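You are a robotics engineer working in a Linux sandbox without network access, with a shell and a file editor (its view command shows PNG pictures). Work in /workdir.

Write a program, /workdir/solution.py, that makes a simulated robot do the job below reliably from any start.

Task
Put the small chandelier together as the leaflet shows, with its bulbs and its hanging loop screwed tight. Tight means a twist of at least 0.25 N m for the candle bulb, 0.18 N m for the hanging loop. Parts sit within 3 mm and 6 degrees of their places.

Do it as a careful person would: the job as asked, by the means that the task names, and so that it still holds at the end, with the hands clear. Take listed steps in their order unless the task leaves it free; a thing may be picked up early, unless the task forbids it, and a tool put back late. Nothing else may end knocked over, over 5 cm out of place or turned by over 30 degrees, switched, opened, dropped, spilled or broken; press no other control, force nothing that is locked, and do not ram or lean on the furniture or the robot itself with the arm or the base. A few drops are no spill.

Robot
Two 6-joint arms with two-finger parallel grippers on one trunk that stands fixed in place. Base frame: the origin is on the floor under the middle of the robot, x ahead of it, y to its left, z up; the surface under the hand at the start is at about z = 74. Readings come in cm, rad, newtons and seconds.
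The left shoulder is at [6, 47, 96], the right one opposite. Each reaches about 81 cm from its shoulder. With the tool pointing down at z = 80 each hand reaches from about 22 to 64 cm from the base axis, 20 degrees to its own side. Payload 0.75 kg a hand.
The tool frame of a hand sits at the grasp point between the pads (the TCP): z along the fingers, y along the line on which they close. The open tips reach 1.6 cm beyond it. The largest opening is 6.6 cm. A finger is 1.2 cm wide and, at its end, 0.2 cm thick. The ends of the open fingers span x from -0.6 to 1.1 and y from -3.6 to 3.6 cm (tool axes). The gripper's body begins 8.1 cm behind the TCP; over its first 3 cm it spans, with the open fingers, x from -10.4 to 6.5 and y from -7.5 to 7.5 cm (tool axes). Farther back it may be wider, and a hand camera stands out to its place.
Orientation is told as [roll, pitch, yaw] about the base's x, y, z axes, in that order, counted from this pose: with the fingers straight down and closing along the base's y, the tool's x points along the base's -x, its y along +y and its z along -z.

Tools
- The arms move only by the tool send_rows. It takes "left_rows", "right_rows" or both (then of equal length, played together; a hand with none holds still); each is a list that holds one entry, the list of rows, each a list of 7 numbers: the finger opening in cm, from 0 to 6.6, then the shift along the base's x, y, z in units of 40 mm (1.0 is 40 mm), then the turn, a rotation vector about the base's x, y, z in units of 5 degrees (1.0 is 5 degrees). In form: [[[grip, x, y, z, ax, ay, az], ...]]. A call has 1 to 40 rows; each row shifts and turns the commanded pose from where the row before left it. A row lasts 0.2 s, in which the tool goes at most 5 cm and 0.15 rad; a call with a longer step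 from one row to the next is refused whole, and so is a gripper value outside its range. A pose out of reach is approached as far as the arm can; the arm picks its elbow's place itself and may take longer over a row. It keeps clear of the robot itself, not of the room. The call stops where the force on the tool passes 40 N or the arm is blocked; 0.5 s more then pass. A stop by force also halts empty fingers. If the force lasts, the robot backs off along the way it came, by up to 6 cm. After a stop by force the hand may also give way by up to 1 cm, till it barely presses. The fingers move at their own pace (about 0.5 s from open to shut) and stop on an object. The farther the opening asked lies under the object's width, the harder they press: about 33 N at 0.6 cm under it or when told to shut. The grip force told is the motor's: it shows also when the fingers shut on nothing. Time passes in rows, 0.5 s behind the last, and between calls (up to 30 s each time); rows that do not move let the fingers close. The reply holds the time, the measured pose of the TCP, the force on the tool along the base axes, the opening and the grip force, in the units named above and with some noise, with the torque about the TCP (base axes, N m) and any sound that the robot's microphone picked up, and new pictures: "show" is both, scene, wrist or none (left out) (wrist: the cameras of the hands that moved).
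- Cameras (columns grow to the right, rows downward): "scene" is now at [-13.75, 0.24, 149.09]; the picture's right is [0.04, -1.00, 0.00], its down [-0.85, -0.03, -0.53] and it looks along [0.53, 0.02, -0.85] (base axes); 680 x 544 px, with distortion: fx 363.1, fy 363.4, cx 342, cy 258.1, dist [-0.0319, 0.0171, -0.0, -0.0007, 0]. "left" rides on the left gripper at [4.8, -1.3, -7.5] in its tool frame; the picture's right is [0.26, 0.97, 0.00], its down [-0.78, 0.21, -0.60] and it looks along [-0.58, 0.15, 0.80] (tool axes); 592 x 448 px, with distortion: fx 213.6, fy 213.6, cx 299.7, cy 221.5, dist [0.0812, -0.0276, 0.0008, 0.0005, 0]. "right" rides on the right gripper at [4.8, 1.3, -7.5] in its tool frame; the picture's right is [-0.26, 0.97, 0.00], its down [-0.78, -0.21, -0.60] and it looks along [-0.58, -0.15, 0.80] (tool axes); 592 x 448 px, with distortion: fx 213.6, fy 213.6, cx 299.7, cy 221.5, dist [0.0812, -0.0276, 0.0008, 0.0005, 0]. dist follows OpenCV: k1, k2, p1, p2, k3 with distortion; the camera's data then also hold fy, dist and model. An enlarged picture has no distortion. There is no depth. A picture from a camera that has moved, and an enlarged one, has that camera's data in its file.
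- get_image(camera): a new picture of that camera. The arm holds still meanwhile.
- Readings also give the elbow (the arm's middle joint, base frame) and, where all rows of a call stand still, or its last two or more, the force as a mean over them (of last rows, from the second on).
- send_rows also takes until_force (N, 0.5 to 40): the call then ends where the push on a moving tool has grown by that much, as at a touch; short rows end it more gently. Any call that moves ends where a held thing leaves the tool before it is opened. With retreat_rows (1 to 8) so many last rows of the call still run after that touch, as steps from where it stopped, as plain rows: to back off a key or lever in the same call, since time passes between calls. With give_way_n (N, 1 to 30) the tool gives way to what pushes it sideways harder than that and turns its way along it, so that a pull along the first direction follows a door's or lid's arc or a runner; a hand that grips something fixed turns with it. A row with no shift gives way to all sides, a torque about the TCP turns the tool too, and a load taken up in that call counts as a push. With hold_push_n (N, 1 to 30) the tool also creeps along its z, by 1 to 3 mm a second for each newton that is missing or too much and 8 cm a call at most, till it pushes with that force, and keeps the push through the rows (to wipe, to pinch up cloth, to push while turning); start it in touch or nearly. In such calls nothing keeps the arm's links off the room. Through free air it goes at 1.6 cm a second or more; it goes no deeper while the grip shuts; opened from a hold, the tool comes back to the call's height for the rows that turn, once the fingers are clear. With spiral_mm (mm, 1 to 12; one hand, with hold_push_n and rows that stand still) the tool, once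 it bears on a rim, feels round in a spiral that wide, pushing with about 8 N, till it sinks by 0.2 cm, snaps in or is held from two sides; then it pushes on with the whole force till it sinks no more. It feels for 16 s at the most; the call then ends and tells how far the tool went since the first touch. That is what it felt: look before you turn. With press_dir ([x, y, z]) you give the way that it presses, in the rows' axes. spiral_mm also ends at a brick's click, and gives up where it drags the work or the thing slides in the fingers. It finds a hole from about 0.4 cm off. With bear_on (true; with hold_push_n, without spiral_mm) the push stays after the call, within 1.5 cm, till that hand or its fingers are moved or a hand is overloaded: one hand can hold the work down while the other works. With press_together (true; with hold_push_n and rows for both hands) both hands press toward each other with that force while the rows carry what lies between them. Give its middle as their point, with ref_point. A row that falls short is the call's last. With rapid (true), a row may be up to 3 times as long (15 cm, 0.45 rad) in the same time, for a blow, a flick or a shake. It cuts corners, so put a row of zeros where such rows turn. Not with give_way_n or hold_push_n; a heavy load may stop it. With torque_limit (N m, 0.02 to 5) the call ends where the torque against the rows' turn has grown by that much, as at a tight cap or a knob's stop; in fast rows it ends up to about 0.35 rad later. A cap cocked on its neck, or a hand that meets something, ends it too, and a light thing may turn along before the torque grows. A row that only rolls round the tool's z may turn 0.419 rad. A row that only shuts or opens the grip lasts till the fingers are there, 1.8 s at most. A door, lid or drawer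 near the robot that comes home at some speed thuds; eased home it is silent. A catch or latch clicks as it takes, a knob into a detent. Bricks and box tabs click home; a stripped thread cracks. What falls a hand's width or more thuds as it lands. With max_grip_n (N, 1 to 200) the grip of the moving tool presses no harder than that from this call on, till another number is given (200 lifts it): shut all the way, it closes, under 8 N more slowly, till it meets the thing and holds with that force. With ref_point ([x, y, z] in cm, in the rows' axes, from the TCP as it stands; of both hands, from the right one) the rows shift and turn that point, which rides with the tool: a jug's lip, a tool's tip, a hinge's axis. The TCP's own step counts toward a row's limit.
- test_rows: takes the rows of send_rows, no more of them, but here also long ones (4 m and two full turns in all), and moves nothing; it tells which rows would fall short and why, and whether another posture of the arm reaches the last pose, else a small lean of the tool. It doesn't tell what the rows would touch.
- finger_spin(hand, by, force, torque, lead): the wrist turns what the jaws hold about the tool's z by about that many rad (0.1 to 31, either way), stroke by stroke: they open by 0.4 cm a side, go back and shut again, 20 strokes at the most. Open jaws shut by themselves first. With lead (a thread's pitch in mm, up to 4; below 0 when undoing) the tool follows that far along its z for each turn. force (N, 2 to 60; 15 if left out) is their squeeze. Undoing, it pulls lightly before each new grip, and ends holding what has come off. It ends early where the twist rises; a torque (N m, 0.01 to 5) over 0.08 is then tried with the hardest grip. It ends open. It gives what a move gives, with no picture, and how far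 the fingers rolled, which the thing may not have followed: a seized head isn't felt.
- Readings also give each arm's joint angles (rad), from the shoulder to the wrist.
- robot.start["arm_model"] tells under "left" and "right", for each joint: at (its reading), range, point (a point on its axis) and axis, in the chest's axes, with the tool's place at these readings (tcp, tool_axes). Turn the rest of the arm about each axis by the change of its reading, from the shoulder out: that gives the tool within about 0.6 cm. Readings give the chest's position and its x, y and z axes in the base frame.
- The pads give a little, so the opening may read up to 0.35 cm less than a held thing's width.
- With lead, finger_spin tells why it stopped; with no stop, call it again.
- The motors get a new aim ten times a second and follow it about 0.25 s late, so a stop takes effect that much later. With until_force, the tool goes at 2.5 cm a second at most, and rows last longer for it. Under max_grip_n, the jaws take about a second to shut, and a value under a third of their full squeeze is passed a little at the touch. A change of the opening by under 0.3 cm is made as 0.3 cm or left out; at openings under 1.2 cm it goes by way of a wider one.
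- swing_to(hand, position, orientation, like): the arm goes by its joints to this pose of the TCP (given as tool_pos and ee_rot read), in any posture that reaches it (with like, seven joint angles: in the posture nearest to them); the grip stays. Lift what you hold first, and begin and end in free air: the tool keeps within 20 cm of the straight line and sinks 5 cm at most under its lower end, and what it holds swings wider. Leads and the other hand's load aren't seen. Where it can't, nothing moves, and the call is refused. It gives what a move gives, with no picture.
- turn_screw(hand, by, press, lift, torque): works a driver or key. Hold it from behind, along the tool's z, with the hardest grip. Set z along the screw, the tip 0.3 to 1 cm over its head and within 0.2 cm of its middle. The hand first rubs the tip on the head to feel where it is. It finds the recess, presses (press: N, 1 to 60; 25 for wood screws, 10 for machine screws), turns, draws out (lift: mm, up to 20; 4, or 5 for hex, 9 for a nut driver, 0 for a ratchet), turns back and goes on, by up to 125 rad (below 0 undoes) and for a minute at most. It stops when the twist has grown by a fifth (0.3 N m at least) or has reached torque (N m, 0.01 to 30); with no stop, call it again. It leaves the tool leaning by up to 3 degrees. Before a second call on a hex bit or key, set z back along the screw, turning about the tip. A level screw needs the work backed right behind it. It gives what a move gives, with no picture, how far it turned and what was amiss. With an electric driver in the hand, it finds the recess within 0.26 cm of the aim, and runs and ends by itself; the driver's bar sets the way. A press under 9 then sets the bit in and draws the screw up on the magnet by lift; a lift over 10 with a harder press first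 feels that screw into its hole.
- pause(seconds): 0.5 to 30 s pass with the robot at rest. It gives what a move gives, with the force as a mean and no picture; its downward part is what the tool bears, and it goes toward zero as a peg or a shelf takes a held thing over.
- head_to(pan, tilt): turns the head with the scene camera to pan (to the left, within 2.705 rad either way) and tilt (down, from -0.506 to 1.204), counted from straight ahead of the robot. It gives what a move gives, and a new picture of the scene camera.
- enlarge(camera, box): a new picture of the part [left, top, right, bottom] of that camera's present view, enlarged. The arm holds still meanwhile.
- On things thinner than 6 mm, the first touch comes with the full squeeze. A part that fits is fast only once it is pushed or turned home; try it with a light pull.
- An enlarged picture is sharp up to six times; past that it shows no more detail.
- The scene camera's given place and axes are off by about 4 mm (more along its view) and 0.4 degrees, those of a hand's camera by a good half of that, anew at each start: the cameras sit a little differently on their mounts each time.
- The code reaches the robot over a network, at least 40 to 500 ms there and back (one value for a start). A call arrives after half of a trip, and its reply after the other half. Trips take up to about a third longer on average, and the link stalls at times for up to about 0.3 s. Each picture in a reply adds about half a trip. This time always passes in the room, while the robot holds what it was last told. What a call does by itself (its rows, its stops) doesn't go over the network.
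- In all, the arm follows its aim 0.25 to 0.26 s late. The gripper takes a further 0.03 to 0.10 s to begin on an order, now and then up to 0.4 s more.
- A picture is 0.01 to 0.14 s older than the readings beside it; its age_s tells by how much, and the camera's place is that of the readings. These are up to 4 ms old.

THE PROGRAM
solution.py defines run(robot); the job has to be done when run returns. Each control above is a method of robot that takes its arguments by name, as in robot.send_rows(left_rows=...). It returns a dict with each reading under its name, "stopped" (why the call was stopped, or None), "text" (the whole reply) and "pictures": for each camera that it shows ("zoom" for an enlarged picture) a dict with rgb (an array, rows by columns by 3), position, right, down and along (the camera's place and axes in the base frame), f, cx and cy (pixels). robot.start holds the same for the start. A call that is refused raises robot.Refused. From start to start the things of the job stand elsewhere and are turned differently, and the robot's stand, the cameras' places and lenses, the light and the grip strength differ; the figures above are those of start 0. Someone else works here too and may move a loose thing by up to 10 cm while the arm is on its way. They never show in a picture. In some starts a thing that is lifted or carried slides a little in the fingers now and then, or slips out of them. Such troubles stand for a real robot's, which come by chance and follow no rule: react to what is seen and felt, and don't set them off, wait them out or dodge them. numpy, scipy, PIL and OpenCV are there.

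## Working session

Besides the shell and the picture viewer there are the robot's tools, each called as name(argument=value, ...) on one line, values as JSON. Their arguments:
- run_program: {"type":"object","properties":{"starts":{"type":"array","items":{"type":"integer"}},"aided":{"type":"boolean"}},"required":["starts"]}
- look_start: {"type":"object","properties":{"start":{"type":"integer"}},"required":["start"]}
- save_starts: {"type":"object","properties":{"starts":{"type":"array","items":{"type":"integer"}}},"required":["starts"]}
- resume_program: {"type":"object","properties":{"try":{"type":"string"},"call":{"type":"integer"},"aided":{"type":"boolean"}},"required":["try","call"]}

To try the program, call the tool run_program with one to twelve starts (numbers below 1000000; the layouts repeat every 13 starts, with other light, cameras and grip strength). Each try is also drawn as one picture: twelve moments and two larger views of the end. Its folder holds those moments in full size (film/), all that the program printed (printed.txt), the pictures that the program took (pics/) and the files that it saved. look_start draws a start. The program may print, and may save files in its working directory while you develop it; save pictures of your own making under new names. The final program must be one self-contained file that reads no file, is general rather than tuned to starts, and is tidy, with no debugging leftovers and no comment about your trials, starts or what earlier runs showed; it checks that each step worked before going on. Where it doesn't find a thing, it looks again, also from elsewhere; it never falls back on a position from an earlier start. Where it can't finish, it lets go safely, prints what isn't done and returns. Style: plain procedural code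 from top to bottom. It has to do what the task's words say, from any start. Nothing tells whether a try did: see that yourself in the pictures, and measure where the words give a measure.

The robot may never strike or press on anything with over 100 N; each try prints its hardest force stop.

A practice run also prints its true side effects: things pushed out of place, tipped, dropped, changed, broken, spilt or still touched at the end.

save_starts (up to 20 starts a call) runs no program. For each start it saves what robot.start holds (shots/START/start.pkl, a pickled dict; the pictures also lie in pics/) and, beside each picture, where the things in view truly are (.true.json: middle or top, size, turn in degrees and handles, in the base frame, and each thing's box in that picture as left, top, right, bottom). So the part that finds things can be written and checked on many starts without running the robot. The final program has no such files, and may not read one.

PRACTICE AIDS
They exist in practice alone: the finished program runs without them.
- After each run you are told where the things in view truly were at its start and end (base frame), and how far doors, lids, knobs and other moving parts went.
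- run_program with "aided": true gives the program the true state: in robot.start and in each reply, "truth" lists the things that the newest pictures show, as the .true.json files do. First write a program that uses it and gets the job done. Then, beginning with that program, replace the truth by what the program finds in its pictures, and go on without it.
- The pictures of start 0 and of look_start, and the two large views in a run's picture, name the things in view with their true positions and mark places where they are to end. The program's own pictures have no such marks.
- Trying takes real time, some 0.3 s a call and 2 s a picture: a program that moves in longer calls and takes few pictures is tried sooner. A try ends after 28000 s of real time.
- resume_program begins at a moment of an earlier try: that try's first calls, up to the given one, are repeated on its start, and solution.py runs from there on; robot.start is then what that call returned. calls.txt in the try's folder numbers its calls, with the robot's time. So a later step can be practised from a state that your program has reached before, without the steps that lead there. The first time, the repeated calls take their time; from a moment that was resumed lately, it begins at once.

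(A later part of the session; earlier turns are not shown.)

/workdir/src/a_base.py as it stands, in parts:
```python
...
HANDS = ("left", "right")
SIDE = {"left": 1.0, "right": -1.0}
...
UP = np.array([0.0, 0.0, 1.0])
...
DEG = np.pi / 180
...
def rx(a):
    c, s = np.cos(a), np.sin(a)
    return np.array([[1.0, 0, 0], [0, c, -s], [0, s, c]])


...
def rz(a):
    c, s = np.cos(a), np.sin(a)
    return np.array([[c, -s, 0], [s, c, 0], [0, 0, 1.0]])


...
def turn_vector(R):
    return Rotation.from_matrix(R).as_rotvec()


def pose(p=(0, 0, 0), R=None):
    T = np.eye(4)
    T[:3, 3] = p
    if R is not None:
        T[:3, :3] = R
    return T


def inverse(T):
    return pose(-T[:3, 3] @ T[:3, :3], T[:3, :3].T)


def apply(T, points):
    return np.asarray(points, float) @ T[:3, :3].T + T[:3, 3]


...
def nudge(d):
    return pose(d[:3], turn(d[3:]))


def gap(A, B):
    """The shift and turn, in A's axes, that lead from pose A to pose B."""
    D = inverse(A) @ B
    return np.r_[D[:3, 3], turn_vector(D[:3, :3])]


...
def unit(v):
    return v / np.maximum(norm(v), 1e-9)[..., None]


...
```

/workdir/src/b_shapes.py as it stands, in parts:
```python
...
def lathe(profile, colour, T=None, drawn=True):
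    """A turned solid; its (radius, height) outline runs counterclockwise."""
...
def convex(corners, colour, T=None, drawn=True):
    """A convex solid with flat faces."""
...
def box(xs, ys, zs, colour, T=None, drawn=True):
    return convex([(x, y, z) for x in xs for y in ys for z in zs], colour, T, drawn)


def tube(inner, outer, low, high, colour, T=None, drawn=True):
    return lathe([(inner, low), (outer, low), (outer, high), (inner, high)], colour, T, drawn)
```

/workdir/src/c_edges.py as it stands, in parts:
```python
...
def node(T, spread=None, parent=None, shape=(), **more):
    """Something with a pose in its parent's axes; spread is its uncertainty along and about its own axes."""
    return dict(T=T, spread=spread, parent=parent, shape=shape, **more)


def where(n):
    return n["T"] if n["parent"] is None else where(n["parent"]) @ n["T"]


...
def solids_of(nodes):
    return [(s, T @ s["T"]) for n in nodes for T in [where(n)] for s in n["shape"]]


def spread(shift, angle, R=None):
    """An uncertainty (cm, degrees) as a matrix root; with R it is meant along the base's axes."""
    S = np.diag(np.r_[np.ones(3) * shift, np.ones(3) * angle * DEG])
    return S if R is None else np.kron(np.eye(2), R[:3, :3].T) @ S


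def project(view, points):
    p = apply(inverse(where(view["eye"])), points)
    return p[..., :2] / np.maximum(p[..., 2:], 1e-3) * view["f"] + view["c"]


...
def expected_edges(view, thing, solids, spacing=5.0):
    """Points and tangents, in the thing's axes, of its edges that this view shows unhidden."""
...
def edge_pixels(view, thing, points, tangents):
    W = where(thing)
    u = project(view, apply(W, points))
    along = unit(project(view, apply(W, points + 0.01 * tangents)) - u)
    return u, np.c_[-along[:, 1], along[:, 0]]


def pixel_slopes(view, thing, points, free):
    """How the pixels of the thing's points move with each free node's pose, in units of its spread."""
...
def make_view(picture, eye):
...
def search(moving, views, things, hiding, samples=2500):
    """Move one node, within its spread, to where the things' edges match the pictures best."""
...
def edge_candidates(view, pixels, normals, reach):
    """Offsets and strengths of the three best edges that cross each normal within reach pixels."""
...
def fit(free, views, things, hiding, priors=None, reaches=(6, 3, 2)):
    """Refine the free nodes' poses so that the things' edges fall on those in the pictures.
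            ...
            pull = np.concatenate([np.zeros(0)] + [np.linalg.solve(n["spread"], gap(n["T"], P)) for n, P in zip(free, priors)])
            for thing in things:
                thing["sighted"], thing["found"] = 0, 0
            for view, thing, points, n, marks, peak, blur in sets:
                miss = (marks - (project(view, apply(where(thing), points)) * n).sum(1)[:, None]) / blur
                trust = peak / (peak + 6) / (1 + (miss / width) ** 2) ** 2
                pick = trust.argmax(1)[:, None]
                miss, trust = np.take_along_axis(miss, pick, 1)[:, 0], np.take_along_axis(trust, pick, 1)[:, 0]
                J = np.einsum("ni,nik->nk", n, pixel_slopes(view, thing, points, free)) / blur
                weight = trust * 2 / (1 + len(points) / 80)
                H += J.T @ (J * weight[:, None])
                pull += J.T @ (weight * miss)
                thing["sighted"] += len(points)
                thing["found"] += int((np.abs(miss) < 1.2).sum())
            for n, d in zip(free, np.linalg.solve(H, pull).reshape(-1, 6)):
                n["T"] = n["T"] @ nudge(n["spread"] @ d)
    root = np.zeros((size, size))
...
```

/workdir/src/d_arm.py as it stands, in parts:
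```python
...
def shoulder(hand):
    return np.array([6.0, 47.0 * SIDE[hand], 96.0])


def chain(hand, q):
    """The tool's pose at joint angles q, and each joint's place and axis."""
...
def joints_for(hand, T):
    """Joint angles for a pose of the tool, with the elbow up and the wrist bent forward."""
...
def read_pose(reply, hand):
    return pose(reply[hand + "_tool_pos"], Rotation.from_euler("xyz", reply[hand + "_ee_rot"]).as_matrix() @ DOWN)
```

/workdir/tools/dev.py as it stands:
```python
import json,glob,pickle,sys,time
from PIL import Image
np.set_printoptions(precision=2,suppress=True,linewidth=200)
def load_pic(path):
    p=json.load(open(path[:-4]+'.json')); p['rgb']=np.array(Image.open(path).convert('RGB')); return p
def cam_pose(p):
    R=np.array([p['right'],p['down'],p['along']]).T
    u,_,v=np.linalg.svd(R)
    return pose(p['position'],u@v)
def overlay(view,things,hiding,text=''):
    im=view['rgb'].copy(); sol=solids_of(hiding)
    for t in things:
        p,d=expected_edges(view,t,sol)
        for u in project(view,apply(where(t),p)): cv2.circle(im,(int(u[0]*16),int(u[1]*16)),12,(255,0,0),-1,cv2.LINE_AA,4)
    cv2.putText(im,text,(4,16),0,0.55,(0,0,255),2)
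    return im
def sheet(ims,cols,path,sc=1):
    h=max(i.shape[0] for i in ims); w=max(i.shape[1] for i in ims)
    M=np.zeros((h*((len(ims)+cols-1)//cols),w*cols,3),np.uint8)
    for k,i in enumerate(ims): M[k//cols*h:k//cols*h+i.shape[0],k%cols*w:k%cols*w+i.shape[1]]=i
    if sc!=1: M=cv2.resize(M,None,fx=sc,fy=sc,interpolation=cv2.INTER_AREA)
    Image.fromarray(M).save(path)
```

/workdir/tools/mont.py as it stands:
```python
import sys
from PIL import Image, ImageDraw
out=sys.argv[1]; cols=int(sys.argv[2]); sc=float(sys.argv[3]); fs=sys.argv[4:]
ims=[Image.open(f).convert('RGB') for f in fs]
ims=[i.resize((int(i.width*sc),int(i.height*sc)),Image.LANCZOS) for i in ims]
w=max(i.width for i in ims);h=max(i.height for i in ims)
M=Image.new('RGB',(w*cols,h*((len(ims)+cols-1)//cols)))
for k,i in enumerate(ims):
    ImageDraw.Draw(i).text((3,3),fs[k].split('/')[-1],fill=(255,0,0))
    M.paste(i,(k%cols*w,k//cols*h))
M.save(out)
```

run_program(starts=[0,13,26], aided=true)

```text
start 0: the program ran to its end; ended at 539 s after 170 calls; force stops 0; side effects: none; picture: runs/006_start0/film.png
truly, at the start (base frame, cm): chandelier frame middle [52.9, 3.6, 81.9], turned -94.0 degrees; shade cup middle [29.4, 21.8, 74.8], turned -3.0 degrees; opal shade middle [70.7, 14.9, 78.9], turned 119.0 degrees; shade cup middle [34.1, 8.0, 74.8], turned -136.0 degrees; opal shade middle [48.4, 25.4, 78.9], turned 138.0 degrees; shade cup middle [66.7, 31.7, 74.8], turned 109.0 degrees; opal shade middle [52.7, 44.1, 78.9], turned 80.0 degrees; stem sleeve middle [23.9, -20.4, 78.0], turned -145.0 degrees; stem collar middle [35.5, -32.6, 75.0], turned -40.0 degrees; candle bulb middle [58.0, -14.1, 75.6], turned -162.0 degrees; candle bulb middle [35.8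, -7.6, 75.6], turned -158.0 degrees; candle bulb middle [51.2, -28.7, 75.6], turned -69.0 degrees; hanging loop middle [26.6, -2.1, 74.9], turned -6.0 degrees; bulb block middle [48.5, -19.5, 75.1], turned 0.0 degrees
truly, at the end (base frame, cm): chandelier frame middle [52.9, 3.6, 81.9], turned -94.0 degrees; shade cup middle [29.4, 21.8, 74.8], turned -3.0 degrees; opal shade middle [70.7, 14.9, 78.9], turned 119.0 degrees; shade cup middle [34.1, 8.0, 74.8], turned -136.0 degrees; opal shade middle [48.4, 25.4, 78.9], turned 138.0 degrees; shade cup middle [66.7, 31.7, 74.8], turned 109.0 degrees; opal shade middle [52.7, 44.1, 78.9], turned 80.0 degrees; stem sleeve middle [23.9, -20.4, 78.0], turned -145.0 degrees; stem collar middle [35.5, -32.6, 75.0], turned -40.0 degrees; candle bulb middle [58.0, -14.1, 75.6], turned -162.0 degrees; candle bulb middle [35.8, -7.6, 75.6], turned -158.0 degrees; candle bulb middle [51.2, -28.7, 75.6], turned -69.0 degrees; hanging loop middle [26.6, -2.1, 74.9], turned -6.0 degrees; bulb block middle [48.5, -19.5, 75.1], turned 0.0 degrees

start 13: the program ran to its end; ended at 603 s after 170 calls; force stops 0; side effects: none; picture: runs/006_start13/film.png
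truly, at the start (base frame, cm): chandelier frame middle [52.9, 3.6, 81.9], turned -94.0 degrees; shade cup middle [29.4, 21.8, 74.8], turned -3.0 degrees; opal shade middle [70.7, 14.9, 78.9], turned 119.0 degrees; shade cup middle [34.1, 8.0, 74.8], turned -136.0 degrees; opal shade middle [48.4, 25.4, 78.9], turned 138.0 degrees; shade cup middle [66.7, 31.7, 74.8], turned 109.0 degrees; opal shade middle [52.7, 44.1, 78.9], turned 80.0 degrees; stem sleeve middle [23.9, -20.4, 78.0], turned -145.0 degrees; stem collar middle [35.5, -32.6, 75.0], turned -40.0 degrees; candle bulb middle [58.0, -14.1, 75.6], turned -162.0 degrees; candle bulb middle [35.8, -7.6, 75.6], turned -158.0 degrees; candle bulb middle [51.2, -28.7, 75.6], turned -69.0 degrees; hanging loop middle [26.6, -2.1, 74.9], turned -6.0 degrees; bulb block middle [48.5, -19.5, 75.1], turned 0.0 degrees
truly, at the end (base frame, cm): chandelier frame middle [52.9, 3.6, 81.9], turned -94.0 degrees; shade cup middle [29.4, 21.8, 74.8], turned -3.0 degrees; opal shade middle [70.7, 14.9, 78.9], turned 119.0 degrees; shade cup middle [34.1, 8.0, 74.8], turned -136.0 degrees; opal shade middle [48.4, 25.4, 78.9], turned 138.0 degrees; shade cup middle [66.7, 31.7, 74.8], turned 109.0 degrees; opal shade middle [52.7, 44.1, 78.9], turned 80.0 degrees; stem sleeve middle [23.9, -20.4, 78.0], turned -145.0 degrees; stem collar middle [35.5, -32.6, 75.0], turned -40.0 degrees; candle bulb middle [58.0, -14.1, 75.6], turned -162.0 degrees; candle bulb middle [35.8, -7.6, 75.6], turned -158.0 degrees; candle bulb middle [51.2, -28.7, 75.6], turned -69.0 degrees; hanging loop middle [26.6, -2.1, 74.9], turned -6.0 degrees; bulb block middle [48.5, -19.5, 75.1], turned 0.0 degrees

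start 26: the program ran to its end; ended at 550 s after 170 calls; force stops 0; side effects: none; picture: runs/006_start26/film.png
truly, at the start (base frame, cm): chandelier frame middle [52.9, 3.6, 81.9], turned -94.0 degrees; shade cup middle [29.4, 21.8, 74.8], turned -3.0 degrees; opal shade middle [70.7, 14.9, 78.9], turned 119.0 degrees; shade cup middle [34.1, 8.0, 74.8], turned -136.0 degrees; opal shade middle [48.4, 25.4, 78.9], turned 138.0 degrees; shade cup middle [66.7, 31.7, 74.8], turned 109.0 degrees; opal shade middle [52.7, 44.1, 78.9], turned 80.0 degrees; stem sleeve middle [23.9, -20.4, 78.0], turned -145.0 degrees; stem collar middle [35.5, -32.6, 75.0], turned -40.0 degrees; candle bulb middle [58.0, -14.1, 75.6], turned -162.0 degrees; candle bulb middle [35.8, -7.6, 75.6], turned -158.0 degrees; candle bulb middle [51.2, -28.7, 75.6], turned -69.0 degrees; hanging loop middle [26.6, -2.1, 74.9], turned -6.0 degrees; bulb block middle [48.5, -19.5, 75.1], turned 0.0 degrees
truly, at the end (base frame, cm): chandelier frame middle [52.9, 3.6, 81.9], turned -94.0 degrees; shade cup middle [29.4, 21.8, 74.8], turned -3.0 degrees; opal shade middle [70.7, 14.9, 78.9], turned 119.0 degrees; shade cup middle [34.1, 8.0, 74.8], turned -136.0 degrees; opal shade middle [48.4, 25.4, 78.9], turned 138.0 degrees; shade cup middle [66.7, 31.7, 74.8], turned 109.0 degrees; opal shade middle [52.7, 44.1, 78.9], turned 80.0 degrees; stem sleeve middle [23.9, -20.4, 78.0], turned -145.0 degrees; stem collar middle [35.5, -32.6, 75.0], turned -40.0 degrees; candle bulb middle [58.0, -14.1, 75.6], turned -162.0 degrees; candle bulb middle [35.8, -7.6, 75.6], turned -158.0 degrees; candle bulb middle [51.2, -28.7, 75.6], turned -69.0 degrees; hanging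 loop middle [26.6, -2.1, 74.9], turned -6.0 degrees; bulb block middle [48.5, -19.5, 75.1], turned 0.0 degrees
```

```bash
cd /workdir; ls runs; cat runs/006*/printed.txt | head
```

```text
002_start1
003_start0
004_start0
005_start0
006_start0
006_start13
006_start26
```

```bash
cd /workdir && cat >> src/b_shapes.py <<'E'


ARM_LENGTH, SEAT, SOCKET_TOP, ROD_TOP = 11.81, 4.5, 8.0, 15.8
ARMS = [pose(R=rz(k * 120 * DEG)) for k in range(3)]
SOCKETS = [A @ pose((ARM_LENGTH, 0, 0)) for A in ARMS]
RING = np.arange(16) * np.pi / 8
SHAPES = {
    "frame": [lathe([(0, 0), (2.95, 0), (3.21, .11), (3.32, .37), (3.32, 4.13), (3.21, 4.39), (2.95, SEAT), (0, SEAT)], "black"),
              lathe([(0, 4.2), (.391, 4.2), (.391, 15.65), (.294, ROD_TOP), (0, ROD_TOP)], "metal")]
    + [box((2.8, ARM_LENGTH), (-.563, .563), (1.28, 3.27), "black", A) for A in ARMS]
    + [box((-1.03, 1.03), (-1.03, 1.03), (0, 4.35), "black", S) for S in SOCKETS]
    + [tube(0, 1.68, 4.25, SEAT, "black", S) for S in SOCKETS]
    + [tube(.624, .957, SEAT, SOCKET_TOP, "white", S) for S in SOCKETS],
    "sleeve": [tube(.44, 1.391, 0, 8, "metal")],
    "collar": [lathe([(.442, 0), (2.384, 0), (2.384, 1.19), (1.3, 1.8), (.442, 2)], "black")],
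    "loop": [lathe([(.427, 0), (1.187, 0), (1.187, 1.7), (1.15, 1.78), (1.07, 1.82), (0, 1.82), (0, 1.4), (.427, 1.4)], "black"),
             lathe(np.c_[1.397 + .322 * np.cos(RING), .322 * np.sin(RING)], "black", pose((0, 0, 3.31), rx(np.pi / 2)))],
    "cup": [lathe([(1, 0), (2.78, 0), (2.78, 1.64), (2.584, 1.64), (2.584, .24), (1, .24)], "black")],
    "bulb": [lathe([(0, 0), (.4, 0), (.554, .2), (.554, 1.32), (0, 1.32)], "metal"),
             lathe([(0, 1.32), (.848, 1.32), (1.065, 2.54), (1.645, 3.7), (1.645, 4.97), (.907, 6.94), (.25, 7.88), (0, 8)], "white")],
    "shade": [lathe([(2.01, 0), (2.33, 0), (2.41, 1.65), (2.825, 4.07), (3.01, 9.8), (2.68, 9.8), (2.5, 4.07), (2.09, 1.65)], "white")],
    "block": [box((-9, 9), (-2.39, 2.39), (0, 2.14), "wood")]
    + [tube(0, .69, 2, 2.141, "wood", pose((x, 0, 0))) for x in (-6, 0, 6)],
}
E
cat > tmp/cal.py <<'E'
for f in ['src/a_base.py','src/b_shapes.py','src/c_edges.py','src/d_arm.py','tools/dev.py']: exec(open(f).read())
things=[node(T,None,None,SHAPES[k],kind=k) for k,T in pickle.load(open('tmp/things0.pkl','rb'))]
fing=[(x,y,1.6) for x in (-.5,.8) for y in (0,.2)]+[(x,y,-3) for x in (-1.9,1.7) for y in (.3,2.3)]
FS=[convex((np.array(fing)+[0,3.3,0])*[1,s,1],'black') for s in (1,-1)]+[box((-2.1,2.1),(s*3.6,s*7.5),(-8.1,-2.5),'black',drawn=False) for s in (1,-1)]
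out={}
for run in sys.argv[1:]:
    L=pickle.load(open(run+'/log.pkl','rb'))
    files=sorted(glob.glob(run+'/pics/*.png'))[3:]
    D=[]
    for f,(n,k,r,info) in zip(files,[l for l in L if l[2]['pictures']]):
        if n!='send_rows': continue
        h=info['h']; p=load_pic(f); R=read_pose(r,h); M=inverse(R)@cam_pose(p)
        hand=node(R,spread(.7,3)); v=make_view(p,node(M,None,hand)); hide=things+[node(pose(),None,hand,FS)]
        search(hand,[v],things,hide); C=fit([hand],[v],things,hide,[R])
        D.append(dict(h=h,R=R,T=hand['T'],M=M,C=C,found=sum(t['found'] for t in things),sighted=sum(t['sighted'] for t in things),q0=info['q0'],qc=info['q'],r=r))
    out[run]=D
    print(run,np.percentile([d['found']/d['sighted'] for d in D],[0,5,20,50]),min(d['found'] for d in D))
pickle.dump(out,open('tmp/cal.pkl','wb'))
E
OMP_NUM_THREADS=1 python3 tmp/cal.py runs/006_*
cat > tmp/a.py <<'E'
for f in ['src/a_base.py','src/d_arm.py','tools/dev.py']: exec(open(f).read())
out=pickle.load(open('tmp/cal.pkl','rb'))
D=[d for d in out['runs/006_start0'] if d['h']=='right']
for d in D[:27]:
    q=joints_for(d['h'],d['R']); qt=joints_for(d['h'],d['T'])
    print(q, d['T'][:3,3]-d['R'][:3,3], turn_vector(d['T'][:3,:3]@d['R'][:3,:3].T)/DEG, np.round((qt-q)*1000).astype(int),np.round((d['qc']-q)*1000).astype(int))
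print(np.std([gap(D[0]['M'],d['M']) for d in D],0)*1000)
E
python3 tmp/a.py
```

```text
runs/006_start0 [0.75 0.79 0.81 0.86] 139
runs/006_start13 [0.77 0.79 0.83 0.88] 136
runs/006_start26 [0.77 0.82 0.84 0.88] 133
[ 0.76  0.17  1.79  0.    1.21 -1.33] [ 0.31  0.23 -0.03] [-2.59 -2.43  4.1 ] [ 31  12 -14 -67   4 -15] [  5   0 -20  -2  -1   0]
[ 0.77  0.17  1.78 -0.    1.21 -0.59] [ 0.44  0.23 -0.09] [-2.49 -2.31  4.13] [ 27  16 -17 -64   3 -21] [  1  -7 -12   0   2   7]
[0.77 0.17 1.78 0.   1.21 0.16] [ 0.46  0.19 -0.07] [-2.55 -2.44  4.05] [ 27  15 -17 -67   2 -19] [  1  -8 -10  -2   1   9]
[0.77 0.17 1.77 0.   1.21 0.91] [ 0.38  0.04 -0.05] [-2.44 -2.59  4.14] [ 26   8  -7 -67  -3 -21] [ 1 -8 -9  0 -1  4]
[ 0.77  0.17  1.78 -0.    1.21  1.67] [ 0.3  -0.07 -0.08] [-2.13 -2.69  4.1 ] [ 24   1   4 -64 -12 -23] [ 0 -8 -9  3  0  2]
[ 0.77  0.17  1.78 -0.    1.21  0.92] [ 0.38  0.06 -0.07] [-2.52 -2.58  4.1 ] [ 27   9  -8 -68  -2 -19] [  1  -7 -10   2  -1  -2]
[0.77 0.17 1.78 0.   1.21 0.16] [ 0.46  0.18 -0.11] [-2.54 -2.47  4.07] [ 27  14 -15 -67   1 -19] [ 0 -8 -9 -1 -1  3]
[0.88 0.17 1.78 0.   1.21 0.17] [ 0.52  0.19 -0.09] [-2.04 -2.57  4.18] [ 23  14 -16 -62   0 -27] [  5  -8 -10  -1  -1   2]
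[ 0.77  0.17  1.78 -0.    1.21  0.17] [ 0.46  0.17 -0.07] [-2.54 -2.43  4.06] [ 27  14 -16 -66   2 -20] [-1 -8 -9  1 -1 -1]
[ 0.65  0.18  1.77 -0.    1.21  0.17] [ 0.39  0.18 -0.07] [-3.06 -2.29  4.07] [ 32  14 -15 -72   2 -13] [-2 -9 -8  1  0  1]
[0.76 0.18 1.78 0.   1.21 0.16] [ 0.46  0.18 -0.08] [-2.55 -2.37  4.02] [ 27  15 -17 -66   3 -19] [ 7 -9 -9 -1  1  6]
[ 0.77  0.29  1.78 -0.    1.21  0.17] [ 0.5   0.1  -0.06] [-2.09 -2.1   4.45] [ 23  12 -15 -62   2 -25] [  2  -4 -10   2  -1   2]
[ 0.76  0.19  1.78 -0.    1.21  0.16] [ 0.46  0.15 -0.12] [-2.57 -2.42  4.12] [ 27  14 -15 -68   1 -19] [  3 -27  -9   1  -3   2]
[ 0.76  0.07  1.77 -0.    1.21  0.16] [ 0.5   0.16 -0.03] [-2.7  -2.57  3.71] [ 26  15 -17 -66   2 -21] [  2 -27  -8   1  -4   4]
[ 0.76  0.17  1.77 -0.    1.21  0.16] [ 0.46  0.18 -0.05] [-2.53 -2.49  4.  ] [ 27  13 -15 -67   1 -19] [ 2  1 -8  2  0  6]
[ 0.76  0.17  1.88 -0.    1.21  0.17] [ 0.5   0.08 -0.1 ] [-2.17 -2.25  4.45] [ 26  12 -12 -65  -2 -22] [ 3 -4  6  1 -2  1]
[ 0.77  0.17  1.78 -0.    1.21  0.17] [ 0.44  0.16 -0.1 ] [-2.58 -2.44  4.07] [ 27  14 -15 -67   1 -19] [  2  -8 -12   0  -1  -1]
[ 0.77  0.17  1.66 -0.    1.21  0.17] [ 0.49  0.2  -0.08] [-2.66 -2.55  3.68] [ 24  16 -18 -64   2 -24] [  2  -8 -13   0  -1   0]
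[0.77 0.17 1.77 0.   1.21 0.17] [ 0.48  0.19 -0.04] [-2.54 -2.43  4.01] [ 26  15 -18 -66   3 -20] [ 2 -7  0 -1  0  1]
[0.77 0.18 1.77 0.12 1.21 0.16] [ 0.4   0.08 -0.22] [-2.41 -2.58  4.08] [ 26  14 -15 -66   0 -21] [ 2 -9 -3  1 -1  3]
[0.77 0.17 1.77 0.   1.21 0.17] [ 0.45  0.19 -0.08] [-2.47 -2.37  4.03] [ 26  15 -16 -64   2 -21] [ 0 -7 -5 -4  1 -1]
[ 0.77  0.17  1.77 -0.12  1.21  0.16] [0.56 0.23 0.01] [-2.53 -2.31  4.1 ] [ 25  14 -14 -65  -1 -23] [ 1 -8 -7 -3  1  3]
[ 0.77  0.17  1.77 -0.    1.21  0.16] [ 0.5   0.18 -0.07] [-2.6  -2.47  4.02] [ 27  15 -17 -68   3 -19] [ 0 -8 -7  2  3  3]
[0.77 0.17 1.77 0.   1.32 0.16] [ 0.51  0.06 -0.07] [-2.36 -2.31  4.07] [ 26  13 -14 -65   1 -22] [ 1 -8 -6  0  5  4]
[ 0.77  0.17  1.77 -0.    1.21  0.16] [ 0.47  0.18 -0.08] [-2.58 -2.45  4.07] [ 27  15 -16 -67   2 -19] [ 0 -8 -8  1 -5  3]
[0.77 0.17 1.77 0.   1.1  0.17] [ 0.43  0.22 -0.11] [-2.53 -2.49  4.13] [ 24  15 -15 -64   0 -24] [  0  -8  -8  -1 -11   1]
[ 0.77  0.17  1.77 -0.    1.2   0.16] [ 0.51  0.19 -0.09] [-2.51 -2.44  4.06] [ 26  16 -17 -66   1 -21] [ 1 -8 -8  2  8  5]
[14.85 16.67 14.23  0.59  0.62  0.64]
```

```bash
cd /workdir && cat > tmp/a.py <<'E'
for f in ['src/a_base.py','src/d_arm.py','tools/dev.py']: exec(open(f).read())
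out=pickle.load(open('tmp/cal.pkl','rb'))
def load(P,A,T):
    pts=np.array([(P[1]+P[2])/2,(P[2]+P[3])/2,apply(T,[-1,0,-11])]); m=np.array([.9,.7,.75])
    return np.array([sum(m[k]*np.cross(pts[k]-P[j],-UP*.0981)@A[j] for k in range([0,0,1,2,2,2][j],3)) for j in range(6)])
def feats(h,R,use):
    q=joints_for(h,R); T,P,A=chain(h,q); p=R[:3,3]
    tw=lambda P,a: np.r_[np.cross(a,p-P),a]
    J=np.array([tw(P[j],A[j]) for j in range(6)]); F=[]
    if 'o' in use: F+=list(J*.03)
    if 'm' in use: F+=[np.r_[R[:3,k],0,0,0]*.25 for k in range(3)]+[tw(apply(R,[4.8,0,-7.5]),R[:3,k])*.005 for k in range(3)]
    if 'g' in use: F+=list((J*load(P,A,T)[:,None]*np.array([0,.003,.003,.02,.02,0])[:,None])[1:5])
    if 'b' in use: F+=[np.r_[e,0,0,0]*.3 for e in np.eye(3)]+[tw(P[0],e)*.01 for e in np.eye(3)[:2]]
    if 'l' in use: F+=[np.r_[unit(P[2]-P[1]),0,0,0]*.2,np.r_[A[3],0,0,0]*.2]
    if 's' in use: F+=list(J*(q-[-.6*SIDE[h],.4,1.3,0,1.2,0])[:,None]*.01)
    if 'h' in use: F+=list(J*np.sin(q)[:,None]*.01)+list(J*np.cos(q)[:,None]*.01)
    if 'k' in use: F+=list((J*np.tanh(load(P,A,T)/.05)[:,None]*.01)[3:])
    if 'x' in use: F+=[tw(P[j+1],unit(np.cross(A[j],A[j+1]) if j!=1 else P[2]-P[1]))*.01 for j in range(5)]+[tw(P[2],unit(np.cross(A[1],P[2]-P[1])))*.01]
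    return np.array(F).T
for run,DD in out.items():
  for h in HANDS:
    D=[d for d in DD if d['h']==h][20:]
    y=np.array([np.r_[d['T'][:3,3]-d['R'][:3,3],turn_vector(d['T'][:3,:3]@d['R'][:3,:3].T)] for d in D])
    w=1/np.array([.05]*3+[.002]*3)
    print(run,h,end=' ')
    for use in ('om','omg','omb','omgb','omgs','omgh','omgk','omgbl','omgblshkx'):
        F=np.array([feats(h,d['R'],use) for d in D]); A=(F*w[:,None]).reshape(-1,F.shape[2]); b=(y*w).ravel()
        x=np.linalg.solve(A.T@A+np.eye(A.shape[1]),A.T@b); e=y-F@x
        print(use,'%.2f/%.2f'%(np.sqrt((e[:,:3]**2).sum(1).mean()),np.sqrt((e[:,3:]**2).sum(1).mean())/DEG),end=' ')
    print('\n   ',np.round(x,1))
E
python3 tmp/a.py
```

```text
runs/006_start0 left om 0.21/0.42 omg 0.20/0.43 omb 0.07/0.14 omgb 0.07/0.14 omgs 0.17/0.45 omgh 0.17/0.44 omgk 0.20/0.42 omgbl 0.07/0.14 omgblshkx 0.06/0.11 
    [ 0.3 -0.4  0.1 -0.9  0.7  1.2  0.9  0.5 -1.8  0.4  0.1  0.1  0.2  0.4  0.3  0.2  2.2  0.   0.7 -0.1  0.7 -1.1  0.1 -0.1  0.3  0.3  0.1  0.2  0.1  0.2  0.2 -0.1  0.   0.3 -0.1  0.2 -0.3 -0.4 -0.2
  0.   0.  -0.   0.   0.1  0.2  0.3  0.1 -0.   0.3  0. ]
runs/006_start0 right om 0.14/0.27 omg 0.14/0.27 omb 0.09/0.18 omgb 0.09/0.19 omgs 0.13/0.26 omgh 0.13/0.26 omgk 0.14/0.26 omgbl 0.08/0.18 omgblshkx 0.08/0.18 
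    [ 0.5 -0.4  0.  -2.2  0.  -0.8 -0.6 -0.4  0.2 -0.6  0.4 -0.1  0.4 -0.9 -0.3 -0.1 -0.7  0.9 -0.1 -0.6  0.9  0.   0.9 -0.1 -0.2 -0.   0.1 -0.1 -0.1  0.4 -0.3  0.2 -0.3 -0.   0.1  0.3 -0.2  0.1 -0.2
 -0.2  0.  -0.   0.   0.1  0.1  0.1 -0.1  0.  -0.  -0.1]
runs/006_start13 left om 0.20/0.41 omg 0.19/0.42 omb 0.07/0.15 omgb 0.07/0.15 omgs 0.17/0.43 omgh 0.17/0.43 omgk 0.19/0.41 omgbl 0.07/0.15 omgblshkx 0.06/0.13 
    [ 0.4 -0.4  0.1 -1.   0.8  1.3  0.4 -1.  -1.3 -0.1 -1.   0.3  0.3  0.3  0.2  0.1  2.1  0.1  0.6 -0.2  0.5 -0.8 -0.3 -0.1  0.   0.   0.  -0.   0.   0.1  0.  -0.2  0.2  0.2 -0.1  0.2  0.  -0.5 -0.4
 -0.1  0.1  0.  -0.   0.   0.2  0.2  0.1 -0.1  0.2  0.1]
runs/006_start13 right om 0.14/0.29 omg 0.14/0.27 omb 0.09/0.17 omgb 0.08/0.17 omgs 0.13/0.27 omgh 0.13/0.26 omgk 0.14/0.27 omgbl 0.08/0.17 omgblshkx 0.07/0.15 
    [ 0.5 -0.2  0.1 -2.2  0.1 -0.6 -0.6  0.3  0.5 -0.5 -0.3 -0.1  0.4 -0.9 -0.1  0.  -0.9  0.8  0.2 -0.7  0.9  0.2  0.8 -0.  -0.4 -0.1  0.  -0.1 -0.   0.3 -0.7  0.1 -0.2 -0.5  0.   0.5 -0.7  0.1 -0.2
 -0.2  0.1 -0.   0.   0.1  0.1  0.  -0.1  0.1  0.  -0.1]
runs/006_start26 left om 0.20/0.35 omg 0.19/0.36 omb 0.06/0.12 omgb 0.06/0.12 omgs 0.16/0.37 omgh 0.16/0.37 omgk 0.19/0.35 omgbl 0.06/0.12 omgblshkx 0.05/0.10 
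    [ 0.3 -0.3  0.  -0.9  0.8  1.2  0.9 -0.2 -1.1 -0.6  0.1  0.2  0.1  0.2  0.2  0.2  2.1  0.1  0.5 -0.2  0.5 -0.8 -0.1 -0.1  0.3  0.1  0.1  0.1  0.   0.1  0.2  0.   0.1  0.1 -0.   0.3 -0.1 -0.4 -0.3
 -0.1  0.   0.   0.   0.   0.2  0.2  0.  -0.1  0.2  0.1]
runs/006_start26 right om 0.14/0.23 omg 0.13/0.22 omb 0.08/0.17 omgb 0.08/0.17 omgs 0.13/0.22 omgh 0.12/0.22 omgk 0.13/0.22 omgbl 0.07/0.17 omgblshkx 0.07/0.16 
    [ 0.5 -0.1 -0.1 -2.2  0.1 -0.5 -0.6 -1.   0.2  1.1  0.3  0.   0.5 -0.7 -0.3 -0.  -0.8  0.8 -0.  -0.4  0.8  0.   0.8 -0.2 -0.2 -0.1  0.   0.  -0.   0.3 -0.7  0.4 -0.2 -0.3  0.1  0.3 -0.9 -0.1 -0.2
 -0.2  0.   0.   0.   0.1  0.2  0.1 -0.2  0.1  0.  -0.1]
```

```bash
cd /workdir
cat > tmp/a.py <<'E'
for f in ['src/a_base.py','src/d_arm.py','tools/dev.py']: exec(open(f).read())
out=pickle.load(open('tmp/cal.pkl','rb'))
def load(P,A,T):
    pts=np.array([(P[1]+P[2])/2,(P[2]+P[3])/2,apply(T,[-1,0,-11])]); m=np.array([.9,.7,.75])
    return np.array([sum(m[k]*np.cross(pts[k]-P[j],-UP*.0981)@A[j] for k in range([0,0,1,2,2,2][j],3)) for j in range(6)])
for run,DD in out.items():
  for h in HANDS:
    D=[d for d in DD if d['h']==h][27:]
    q=np.array([joints_for(h,d['R']) for d in D]); e=np.array([d['qc'] for d in D])-q; dq=np.array([d['qc']-d['q0'] for d in D])
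    G=np.array([load(*chain(h,x)[1:],chain(h,x)[0]) for x in q])
    print(run[-7:],h,end=' ')
    for j in range(6):
        ok=abs(dq[:,j])>.05
        A=np.c_[np.ones(len(q)),G[:,j],np.sign(dq[:,j]),np.sign(dq[:,j])*abs(G[:,j])][ok]; x=np.linalg.lstsq(A,e[ok,j]*1000,rcond=1e-6)[0]
        print(np.round(x,1),'%.1f'%np.std(e[ok,j]*1000-A@x),end='|')
    print()
E
python3 tmp/a.py; cd runs/006_start0/pics; python3 /workdir/tools/mont.py /workdir/tmp/a.png 5 0.6 *zoom.png
```

```text
_start0 left [1.7 0.  2.8 0. ] 1.7|[-12.9  -1.2  -9.3   3.3] 2.7|[-13.2   1.4  17.1  -2.7] 4.9|[ -0.7 -13.6   4.3  -6.6] 3.3|[ 0.4 -8.1  3.2  2.9] 4.4|[  1.6  28.2   3.3 -13.3] 4.5|
_start0 right [0.6 0.  2.9 0. ] 1.7|[-4.6 -2.7  2.   1.9] 2.6|[-2.2 -2.   4.   1.3] 4.4|[-0.5 -9.5  2.7 -1.7] 3.7|[  3.4  -9.7   5.6 -15.5] 3.9|[   0.8  -38.8    4.5 -104.9] 5.1|
start13 left [1.8 0.  2.5 0. ] 1.3|[ 0.5 -3.  10.1  0.7] 3.6|[ 4.6 -3.7 -5.9  4.2] 7.0|[ -0.1 -12.1   3.5  -3.3] 2.4|[-0.2 -5.   2.3  7.6] 5.4|[  1.9 -16.2   4.1  24.2] 2.7|
start13 right [1.1 0.  3.2 0. ] 1.3|[ 0.7 -3.3  3.2  1.6] 3.4|[ 0.  -2.7  7.9 -0.2] 4.9|[-0.7 -7.2  2.2  6.6] 3.1|[ 3.3 -2.6  4.4 -2. ] 3.8|[  2.6 -41.    2.9  11.8] 3.7|
start26 left [1.6 0.  2.3 0. ] 1.7|[-6.6 -2.  -4.   2.7] 3.0|[-8.6 -0.2  5.4  0.9] 5.2|[  0.1 -10.2   2.4   1.7] 2.6|[ 1.2 -7.9  2.   8.3] 4.2|[  0.4 -18.    5.5 -49.3] 3.3|
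start26 right [1. 0. 3. 0.] 1.6|[-5.8 -2.7 -4.3  2.8] 3.4|[ 3.6 -3.3  3.6  0.9] 4.9|[-1.3 -7.6  2.6  3.6] 3.0|[  2.  -14.1   2.7  -7.7] 3.6|[  3.   -5.    3.8 -86.7] 3.9|
```

View /workdir/tmp/a.png

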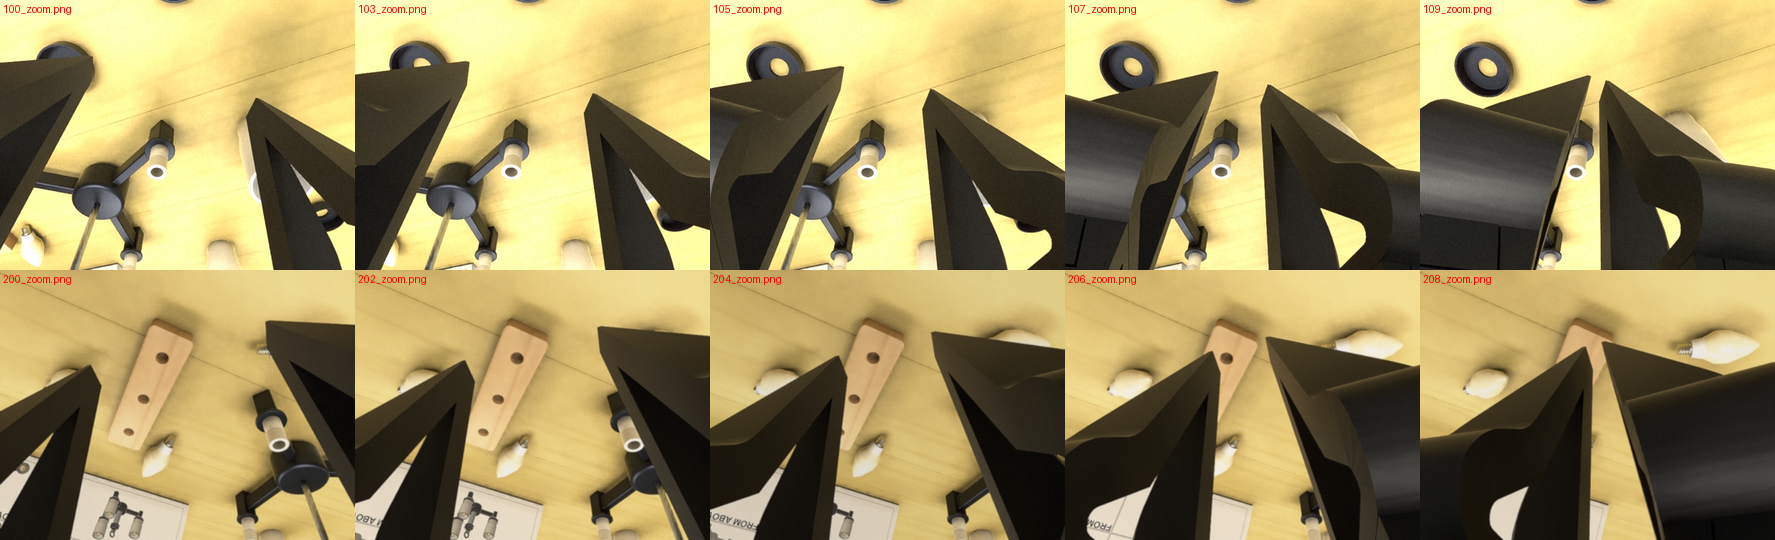

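```bash
cd /workdir && cat > tmp/fing.py <<'E'
for f in ['src/a_base.py','src/b_shapes.py','src/c_edges.py','src/d_arm.py','tools/dev.py']: exec(open(f).read())
from scipy.optimize import least_squares
from scipy.spatial import cKDTree
out=pickle.load(open('tmp/cal.pkl','rb'))
def true(h,R,x):
    S=pose(shoulder(h)); return S@nudge(x[6:12])@inverse(S)@chain(h,joints_for(h,R)+x[:6])[0]
sig=np.r_[[.03]*6,[.4]*3,[.01]*3,[.25]*3,[.005]*3]
views=[];eyes=[];X={}
for run,DD in out.items():
    L=pickle.load(open(run+'/log.pkl','rb')); zs=iter(sorted(glob.glob(run+'/pics/*zoom.png')))
    for h in HANDS:
        D=[d for d in DD if d['h']==h][20:]; M=D[0]['M']@nudge(np.mean([gap(D[0]['M'],d['M']) for d in D],0))
        def res(z):
            x=z*sig; return np.r_[z,np.concatenate([gap(true(h,d['R'],x)@M@nudge(x[12:]),d['T']@d['M'])/np.r_[[.04]*3,[.0015]*3] for d in D])]
        s=least_squares(res,np.zeros(18),loss='soft_l1'); x=s.x*sig; X[run,h]=x; print(run,h,np.std(s.fun[18:]),s.x)
        eye=node(M@nudge(x[12:]),spread([.03,.03,.2],[.08,.08,.25],M)); eye['prior']=eye['T']; eyes.append(eye)
        for i,l in enumerate(L):
            if l[0]=='enlarge' and l[3]['h']==h:
                v=make_view(load_pic(next(zs)),eye); v['g']=L[i-1][2][h+'_grip_width']; views.append(v)
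print([v['g'] for v in views[:10]])
pickle.dump(X,open('tmp/X.pkl','wb'))
P=dict(x0=-.26,x1=.75,z=1.6,y=0,t=.17,bx0=-1.85,bx1=1.64,by=2.26,bi=.44); P0=dict(P); names=list(P)
def shape(P,g):
    fing=[(x,y,P['z']) for x in (P['x0'],P['x1']) for y in (P['y'],P['t'])]+[(x,y,-3) for x in (P['bx0'],P['bx1']) for y in (P['bi'],P['by'])]
    return [convex((np.array(fing)+[0,g/2,0])*[1,s,1],'black') for s in (1,-1)]+[box((-2.1,1.9),(s*(g/2+.35),s*7.5),(-8.1,-2.2),'black',drawn=False) for s in (1,-1)]
for reach in (12,12,8,6,5,4,3,2,2):
    n=6*len(eyes); N=n+len(names); H=np.eye(N); H[n:,n:]/=.3**2
    b=np.r_[np.concatenate([np.linalg.solve(f['spread'],gap(f['T'],f['prior'])) for f in eyes]),[(P0[k]-P[k])/.3**2 for k in names]]; res=[]
    for v in views:
        t=v['t']=node(pose(),None,None,shape(P,v['g'])); p,d=expected_edges(v,t,solids_of([t])); u,nn=edge_pixels(v,t,p,d)
        miss,peak=edge_candidates(v,u,nn,reach); tr=peak/(peak+20)/(1+(miss/(.5*reach))**2)**2; k=tr.argmax(1); i=np.arange(len(k)); miss=miss[i,k]; tr=tr[i,k]
        J=np.zeros((len(p),N)); J[:,:n]=np.einsum('ni,nik->nk',nn,pixel_slopes(v,t,p,eyes))
        for j,k in enumerate(names):
            p2,_=expected_edges(v,{**t,'shape':shape({**P,k:P[k]+.001},v['g'])},[]); dd,ii=cKDTree(p2).query(p)
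            J[:,n+j]=np.where(dd<.006,((project(v,p2[ii])-u)*nn).sum(1)/.001,0)
        H+=J.T@(J*tr[:,None]); b+=J.T@(tr*miss); res.append(miss)
    x=np.linalg.solve(H,b)
    for f,d in zip(eyes,x[:n].reshape(-1,6)): f['T']=f['T']@nudge(f['spread']@d)
    for k,d in zip(names,x[n:]): P[k]+=d
print(np.median(np.abs(np.concatenate(res))),{k:round(float(v),3) for k,v in P.items()},np.sqrt(np.diag(np.linalg.inv(H)))[n:])
for e in eyes: print(np.linalg.solve(e['spread'],gap(e['prior'],e['T'])))
E
OMP_NUM_THREADS=1 python3 tmp/fing.py
cat > tmp/a.py <<'E'
for f in ['src/a_base.py','src/b_shapes.py','src/c_edges.py','src/d_arm.py','tools/dev.py']: exec(open(f).read())
X=pickle.load(open('tmp/X.pkl','rb'))['runs/006_start0','right']
def true(h,R,x):
    S=pose(shoulder(h)); return S@nudge(x[6:12])@inverse(S)@chain(h,joints_for(h,R)+x[:6])[0]
L=pickle.load(open('runs/005_start0/log.pkl','rb')); g=6.6
tip=[(x,y,1.6) for x in (-.26,.8) for y in (0,.17)]+[(x,y,-3) for x in (-1.85,1.64) for y in (.44,2.3)]
root=[(x,y,z) for y,z,xs in ((.44,-3,(-1.85,1.64)),(2.3,-3,(-1.85,1.64)),(3.7,-3.9,(-2.1,1.8)),(3.7,-5,(-2.1,1.9)),(3.3,-7.4,(-2.1,1.9)),(.8,-7.4,(-2.1,1.9)),(.6,-5,(-2.1,1.9))) for x in xs]
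S=[convex((np.array(f)+[0,g/2,0])*[1,s,1],'b') for s in (1,-1) for f in (tip,root)]
S+=[convex([(x*a,y*b,z) for x,y in ((3.5,1.8),(2.2,7.5)) for a in (1,-1) for b in (1,-1) for z in (-7.4,-9.5)],'b'),box((-3.6,2.2),(-2.4,2.4),(-20,-9.5),'b'),
 convex([(x,y,z) for x,z in ((-10.4,-9.3),(-6,-11.3),(-11.6,-11.9),(-7.3,-14),(-3.5,-13),(-3.5,-11)) for y in (-2.4,2.4)],'b'),box((4.,6.5),(.1,2.8),(-9.2,-6.7),'b')]
ims=[]
for i,f in zip((2,4,6,8),('004','006','009','011')):
    p=load_pic(f'runs/005_start0/pics/{f}_zoom.png'); v=make_view(p,node(cam_pose(p)@nudge(np.array([-0.18,-0.21,-0.41,-0.77*DEG,0.32*DEG,-0.42*DEG]))))
    t=node(true('right',read_pose(L[i][2],'right'),X),None,None,S); ims.append(overlay(v,[t],[t]))
sheet(ims,2,'tmp/a.png',1.1)
E
python3 tmp/a.py
```

```text
runs/006_start0 left 1.062127369266138 [ 0.36 -0.38  0.2  -1.09  0.83  1.21  1.55  0.29  0.12  0.01  0.77  0.11  0.7   0.38 -1.87  0.28 -0.3  -0.13]
runs/006_start0 right 1.4043982457147983 [ 0.65 -0.11 -0.2  -2.3  -0.04 -0.81 -0.39  0.78  0.14 -0.51  0.76  0.18 -0.29  0.21  0.74  0.41  0.43  0.2 ]
runs/006_start13 left 1.0930680706739386 [ 0.37 -0.33  0.19 -1.09  0.83  1.36  1.5   0.28  0.1  -0.06  0.7   0.12 -0.9   0.22 -1.42 -1.01 -0.39 -0.02]
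runs/006_start13 right 1.2048413108914355 [ 0.64 -0.16 -0.18 -2.28 -0.05 -0.67 -0.4   0.81  0.08 -0.55  0.76  0.18  0.45 -0.03  0.89 -0.08  0.49  0.16]
runs/006_start26 left 0.9370264796807296 [ 0.37 -0.26  0.16 -1.1   0.84  1.23  1.48  0.28  0.08 -0.12  0.57  0.12 -0.01 -0.17 -1.42 -0.06  0.42  0.51]
runs/006_start26 right 1.2840845821979099 [ 0.65 -0.12 -0.21 -2.31 -0.04 -0.54 -0.4   0.78  0.09 -0.51  0.74  0.19 -0.85  0.31  0.87 -0.02 -0.97 -0.64]
[6.6, 4.99, 3.51, 2.0, 0.6, 6.6, 4.99, 3.51, 2.0, 0.6]
0.12699851393699646 {'x0': -0.17, 'x1': 0.824, 'z': 1.597, 'y': -0.003, 't': 0.165, 'bx0': -1.794, 'bx1': 1.73, 'by': 2.223, 'bi': 0.449} [0.01 0.01 0.08 0.   0.01 0.03 0.02 0.04 0.01]
[ 0.3  -1.74 -0.09  0.16  0.04 -0.84]
[-0.23 -1.25  0.3   0.74  0.   -0.42]
[ 0.44 -1.13 -0.13  0.22  0.21  0.18]
[-0.26 -0.46 -0.08  0.23 -0.    0.41]
[ 0.23 -1.21 -0.11  0.62  0.03 -0.63]
[-0.6  -0.28  0.14  0.4  -0.09  1.24]
```

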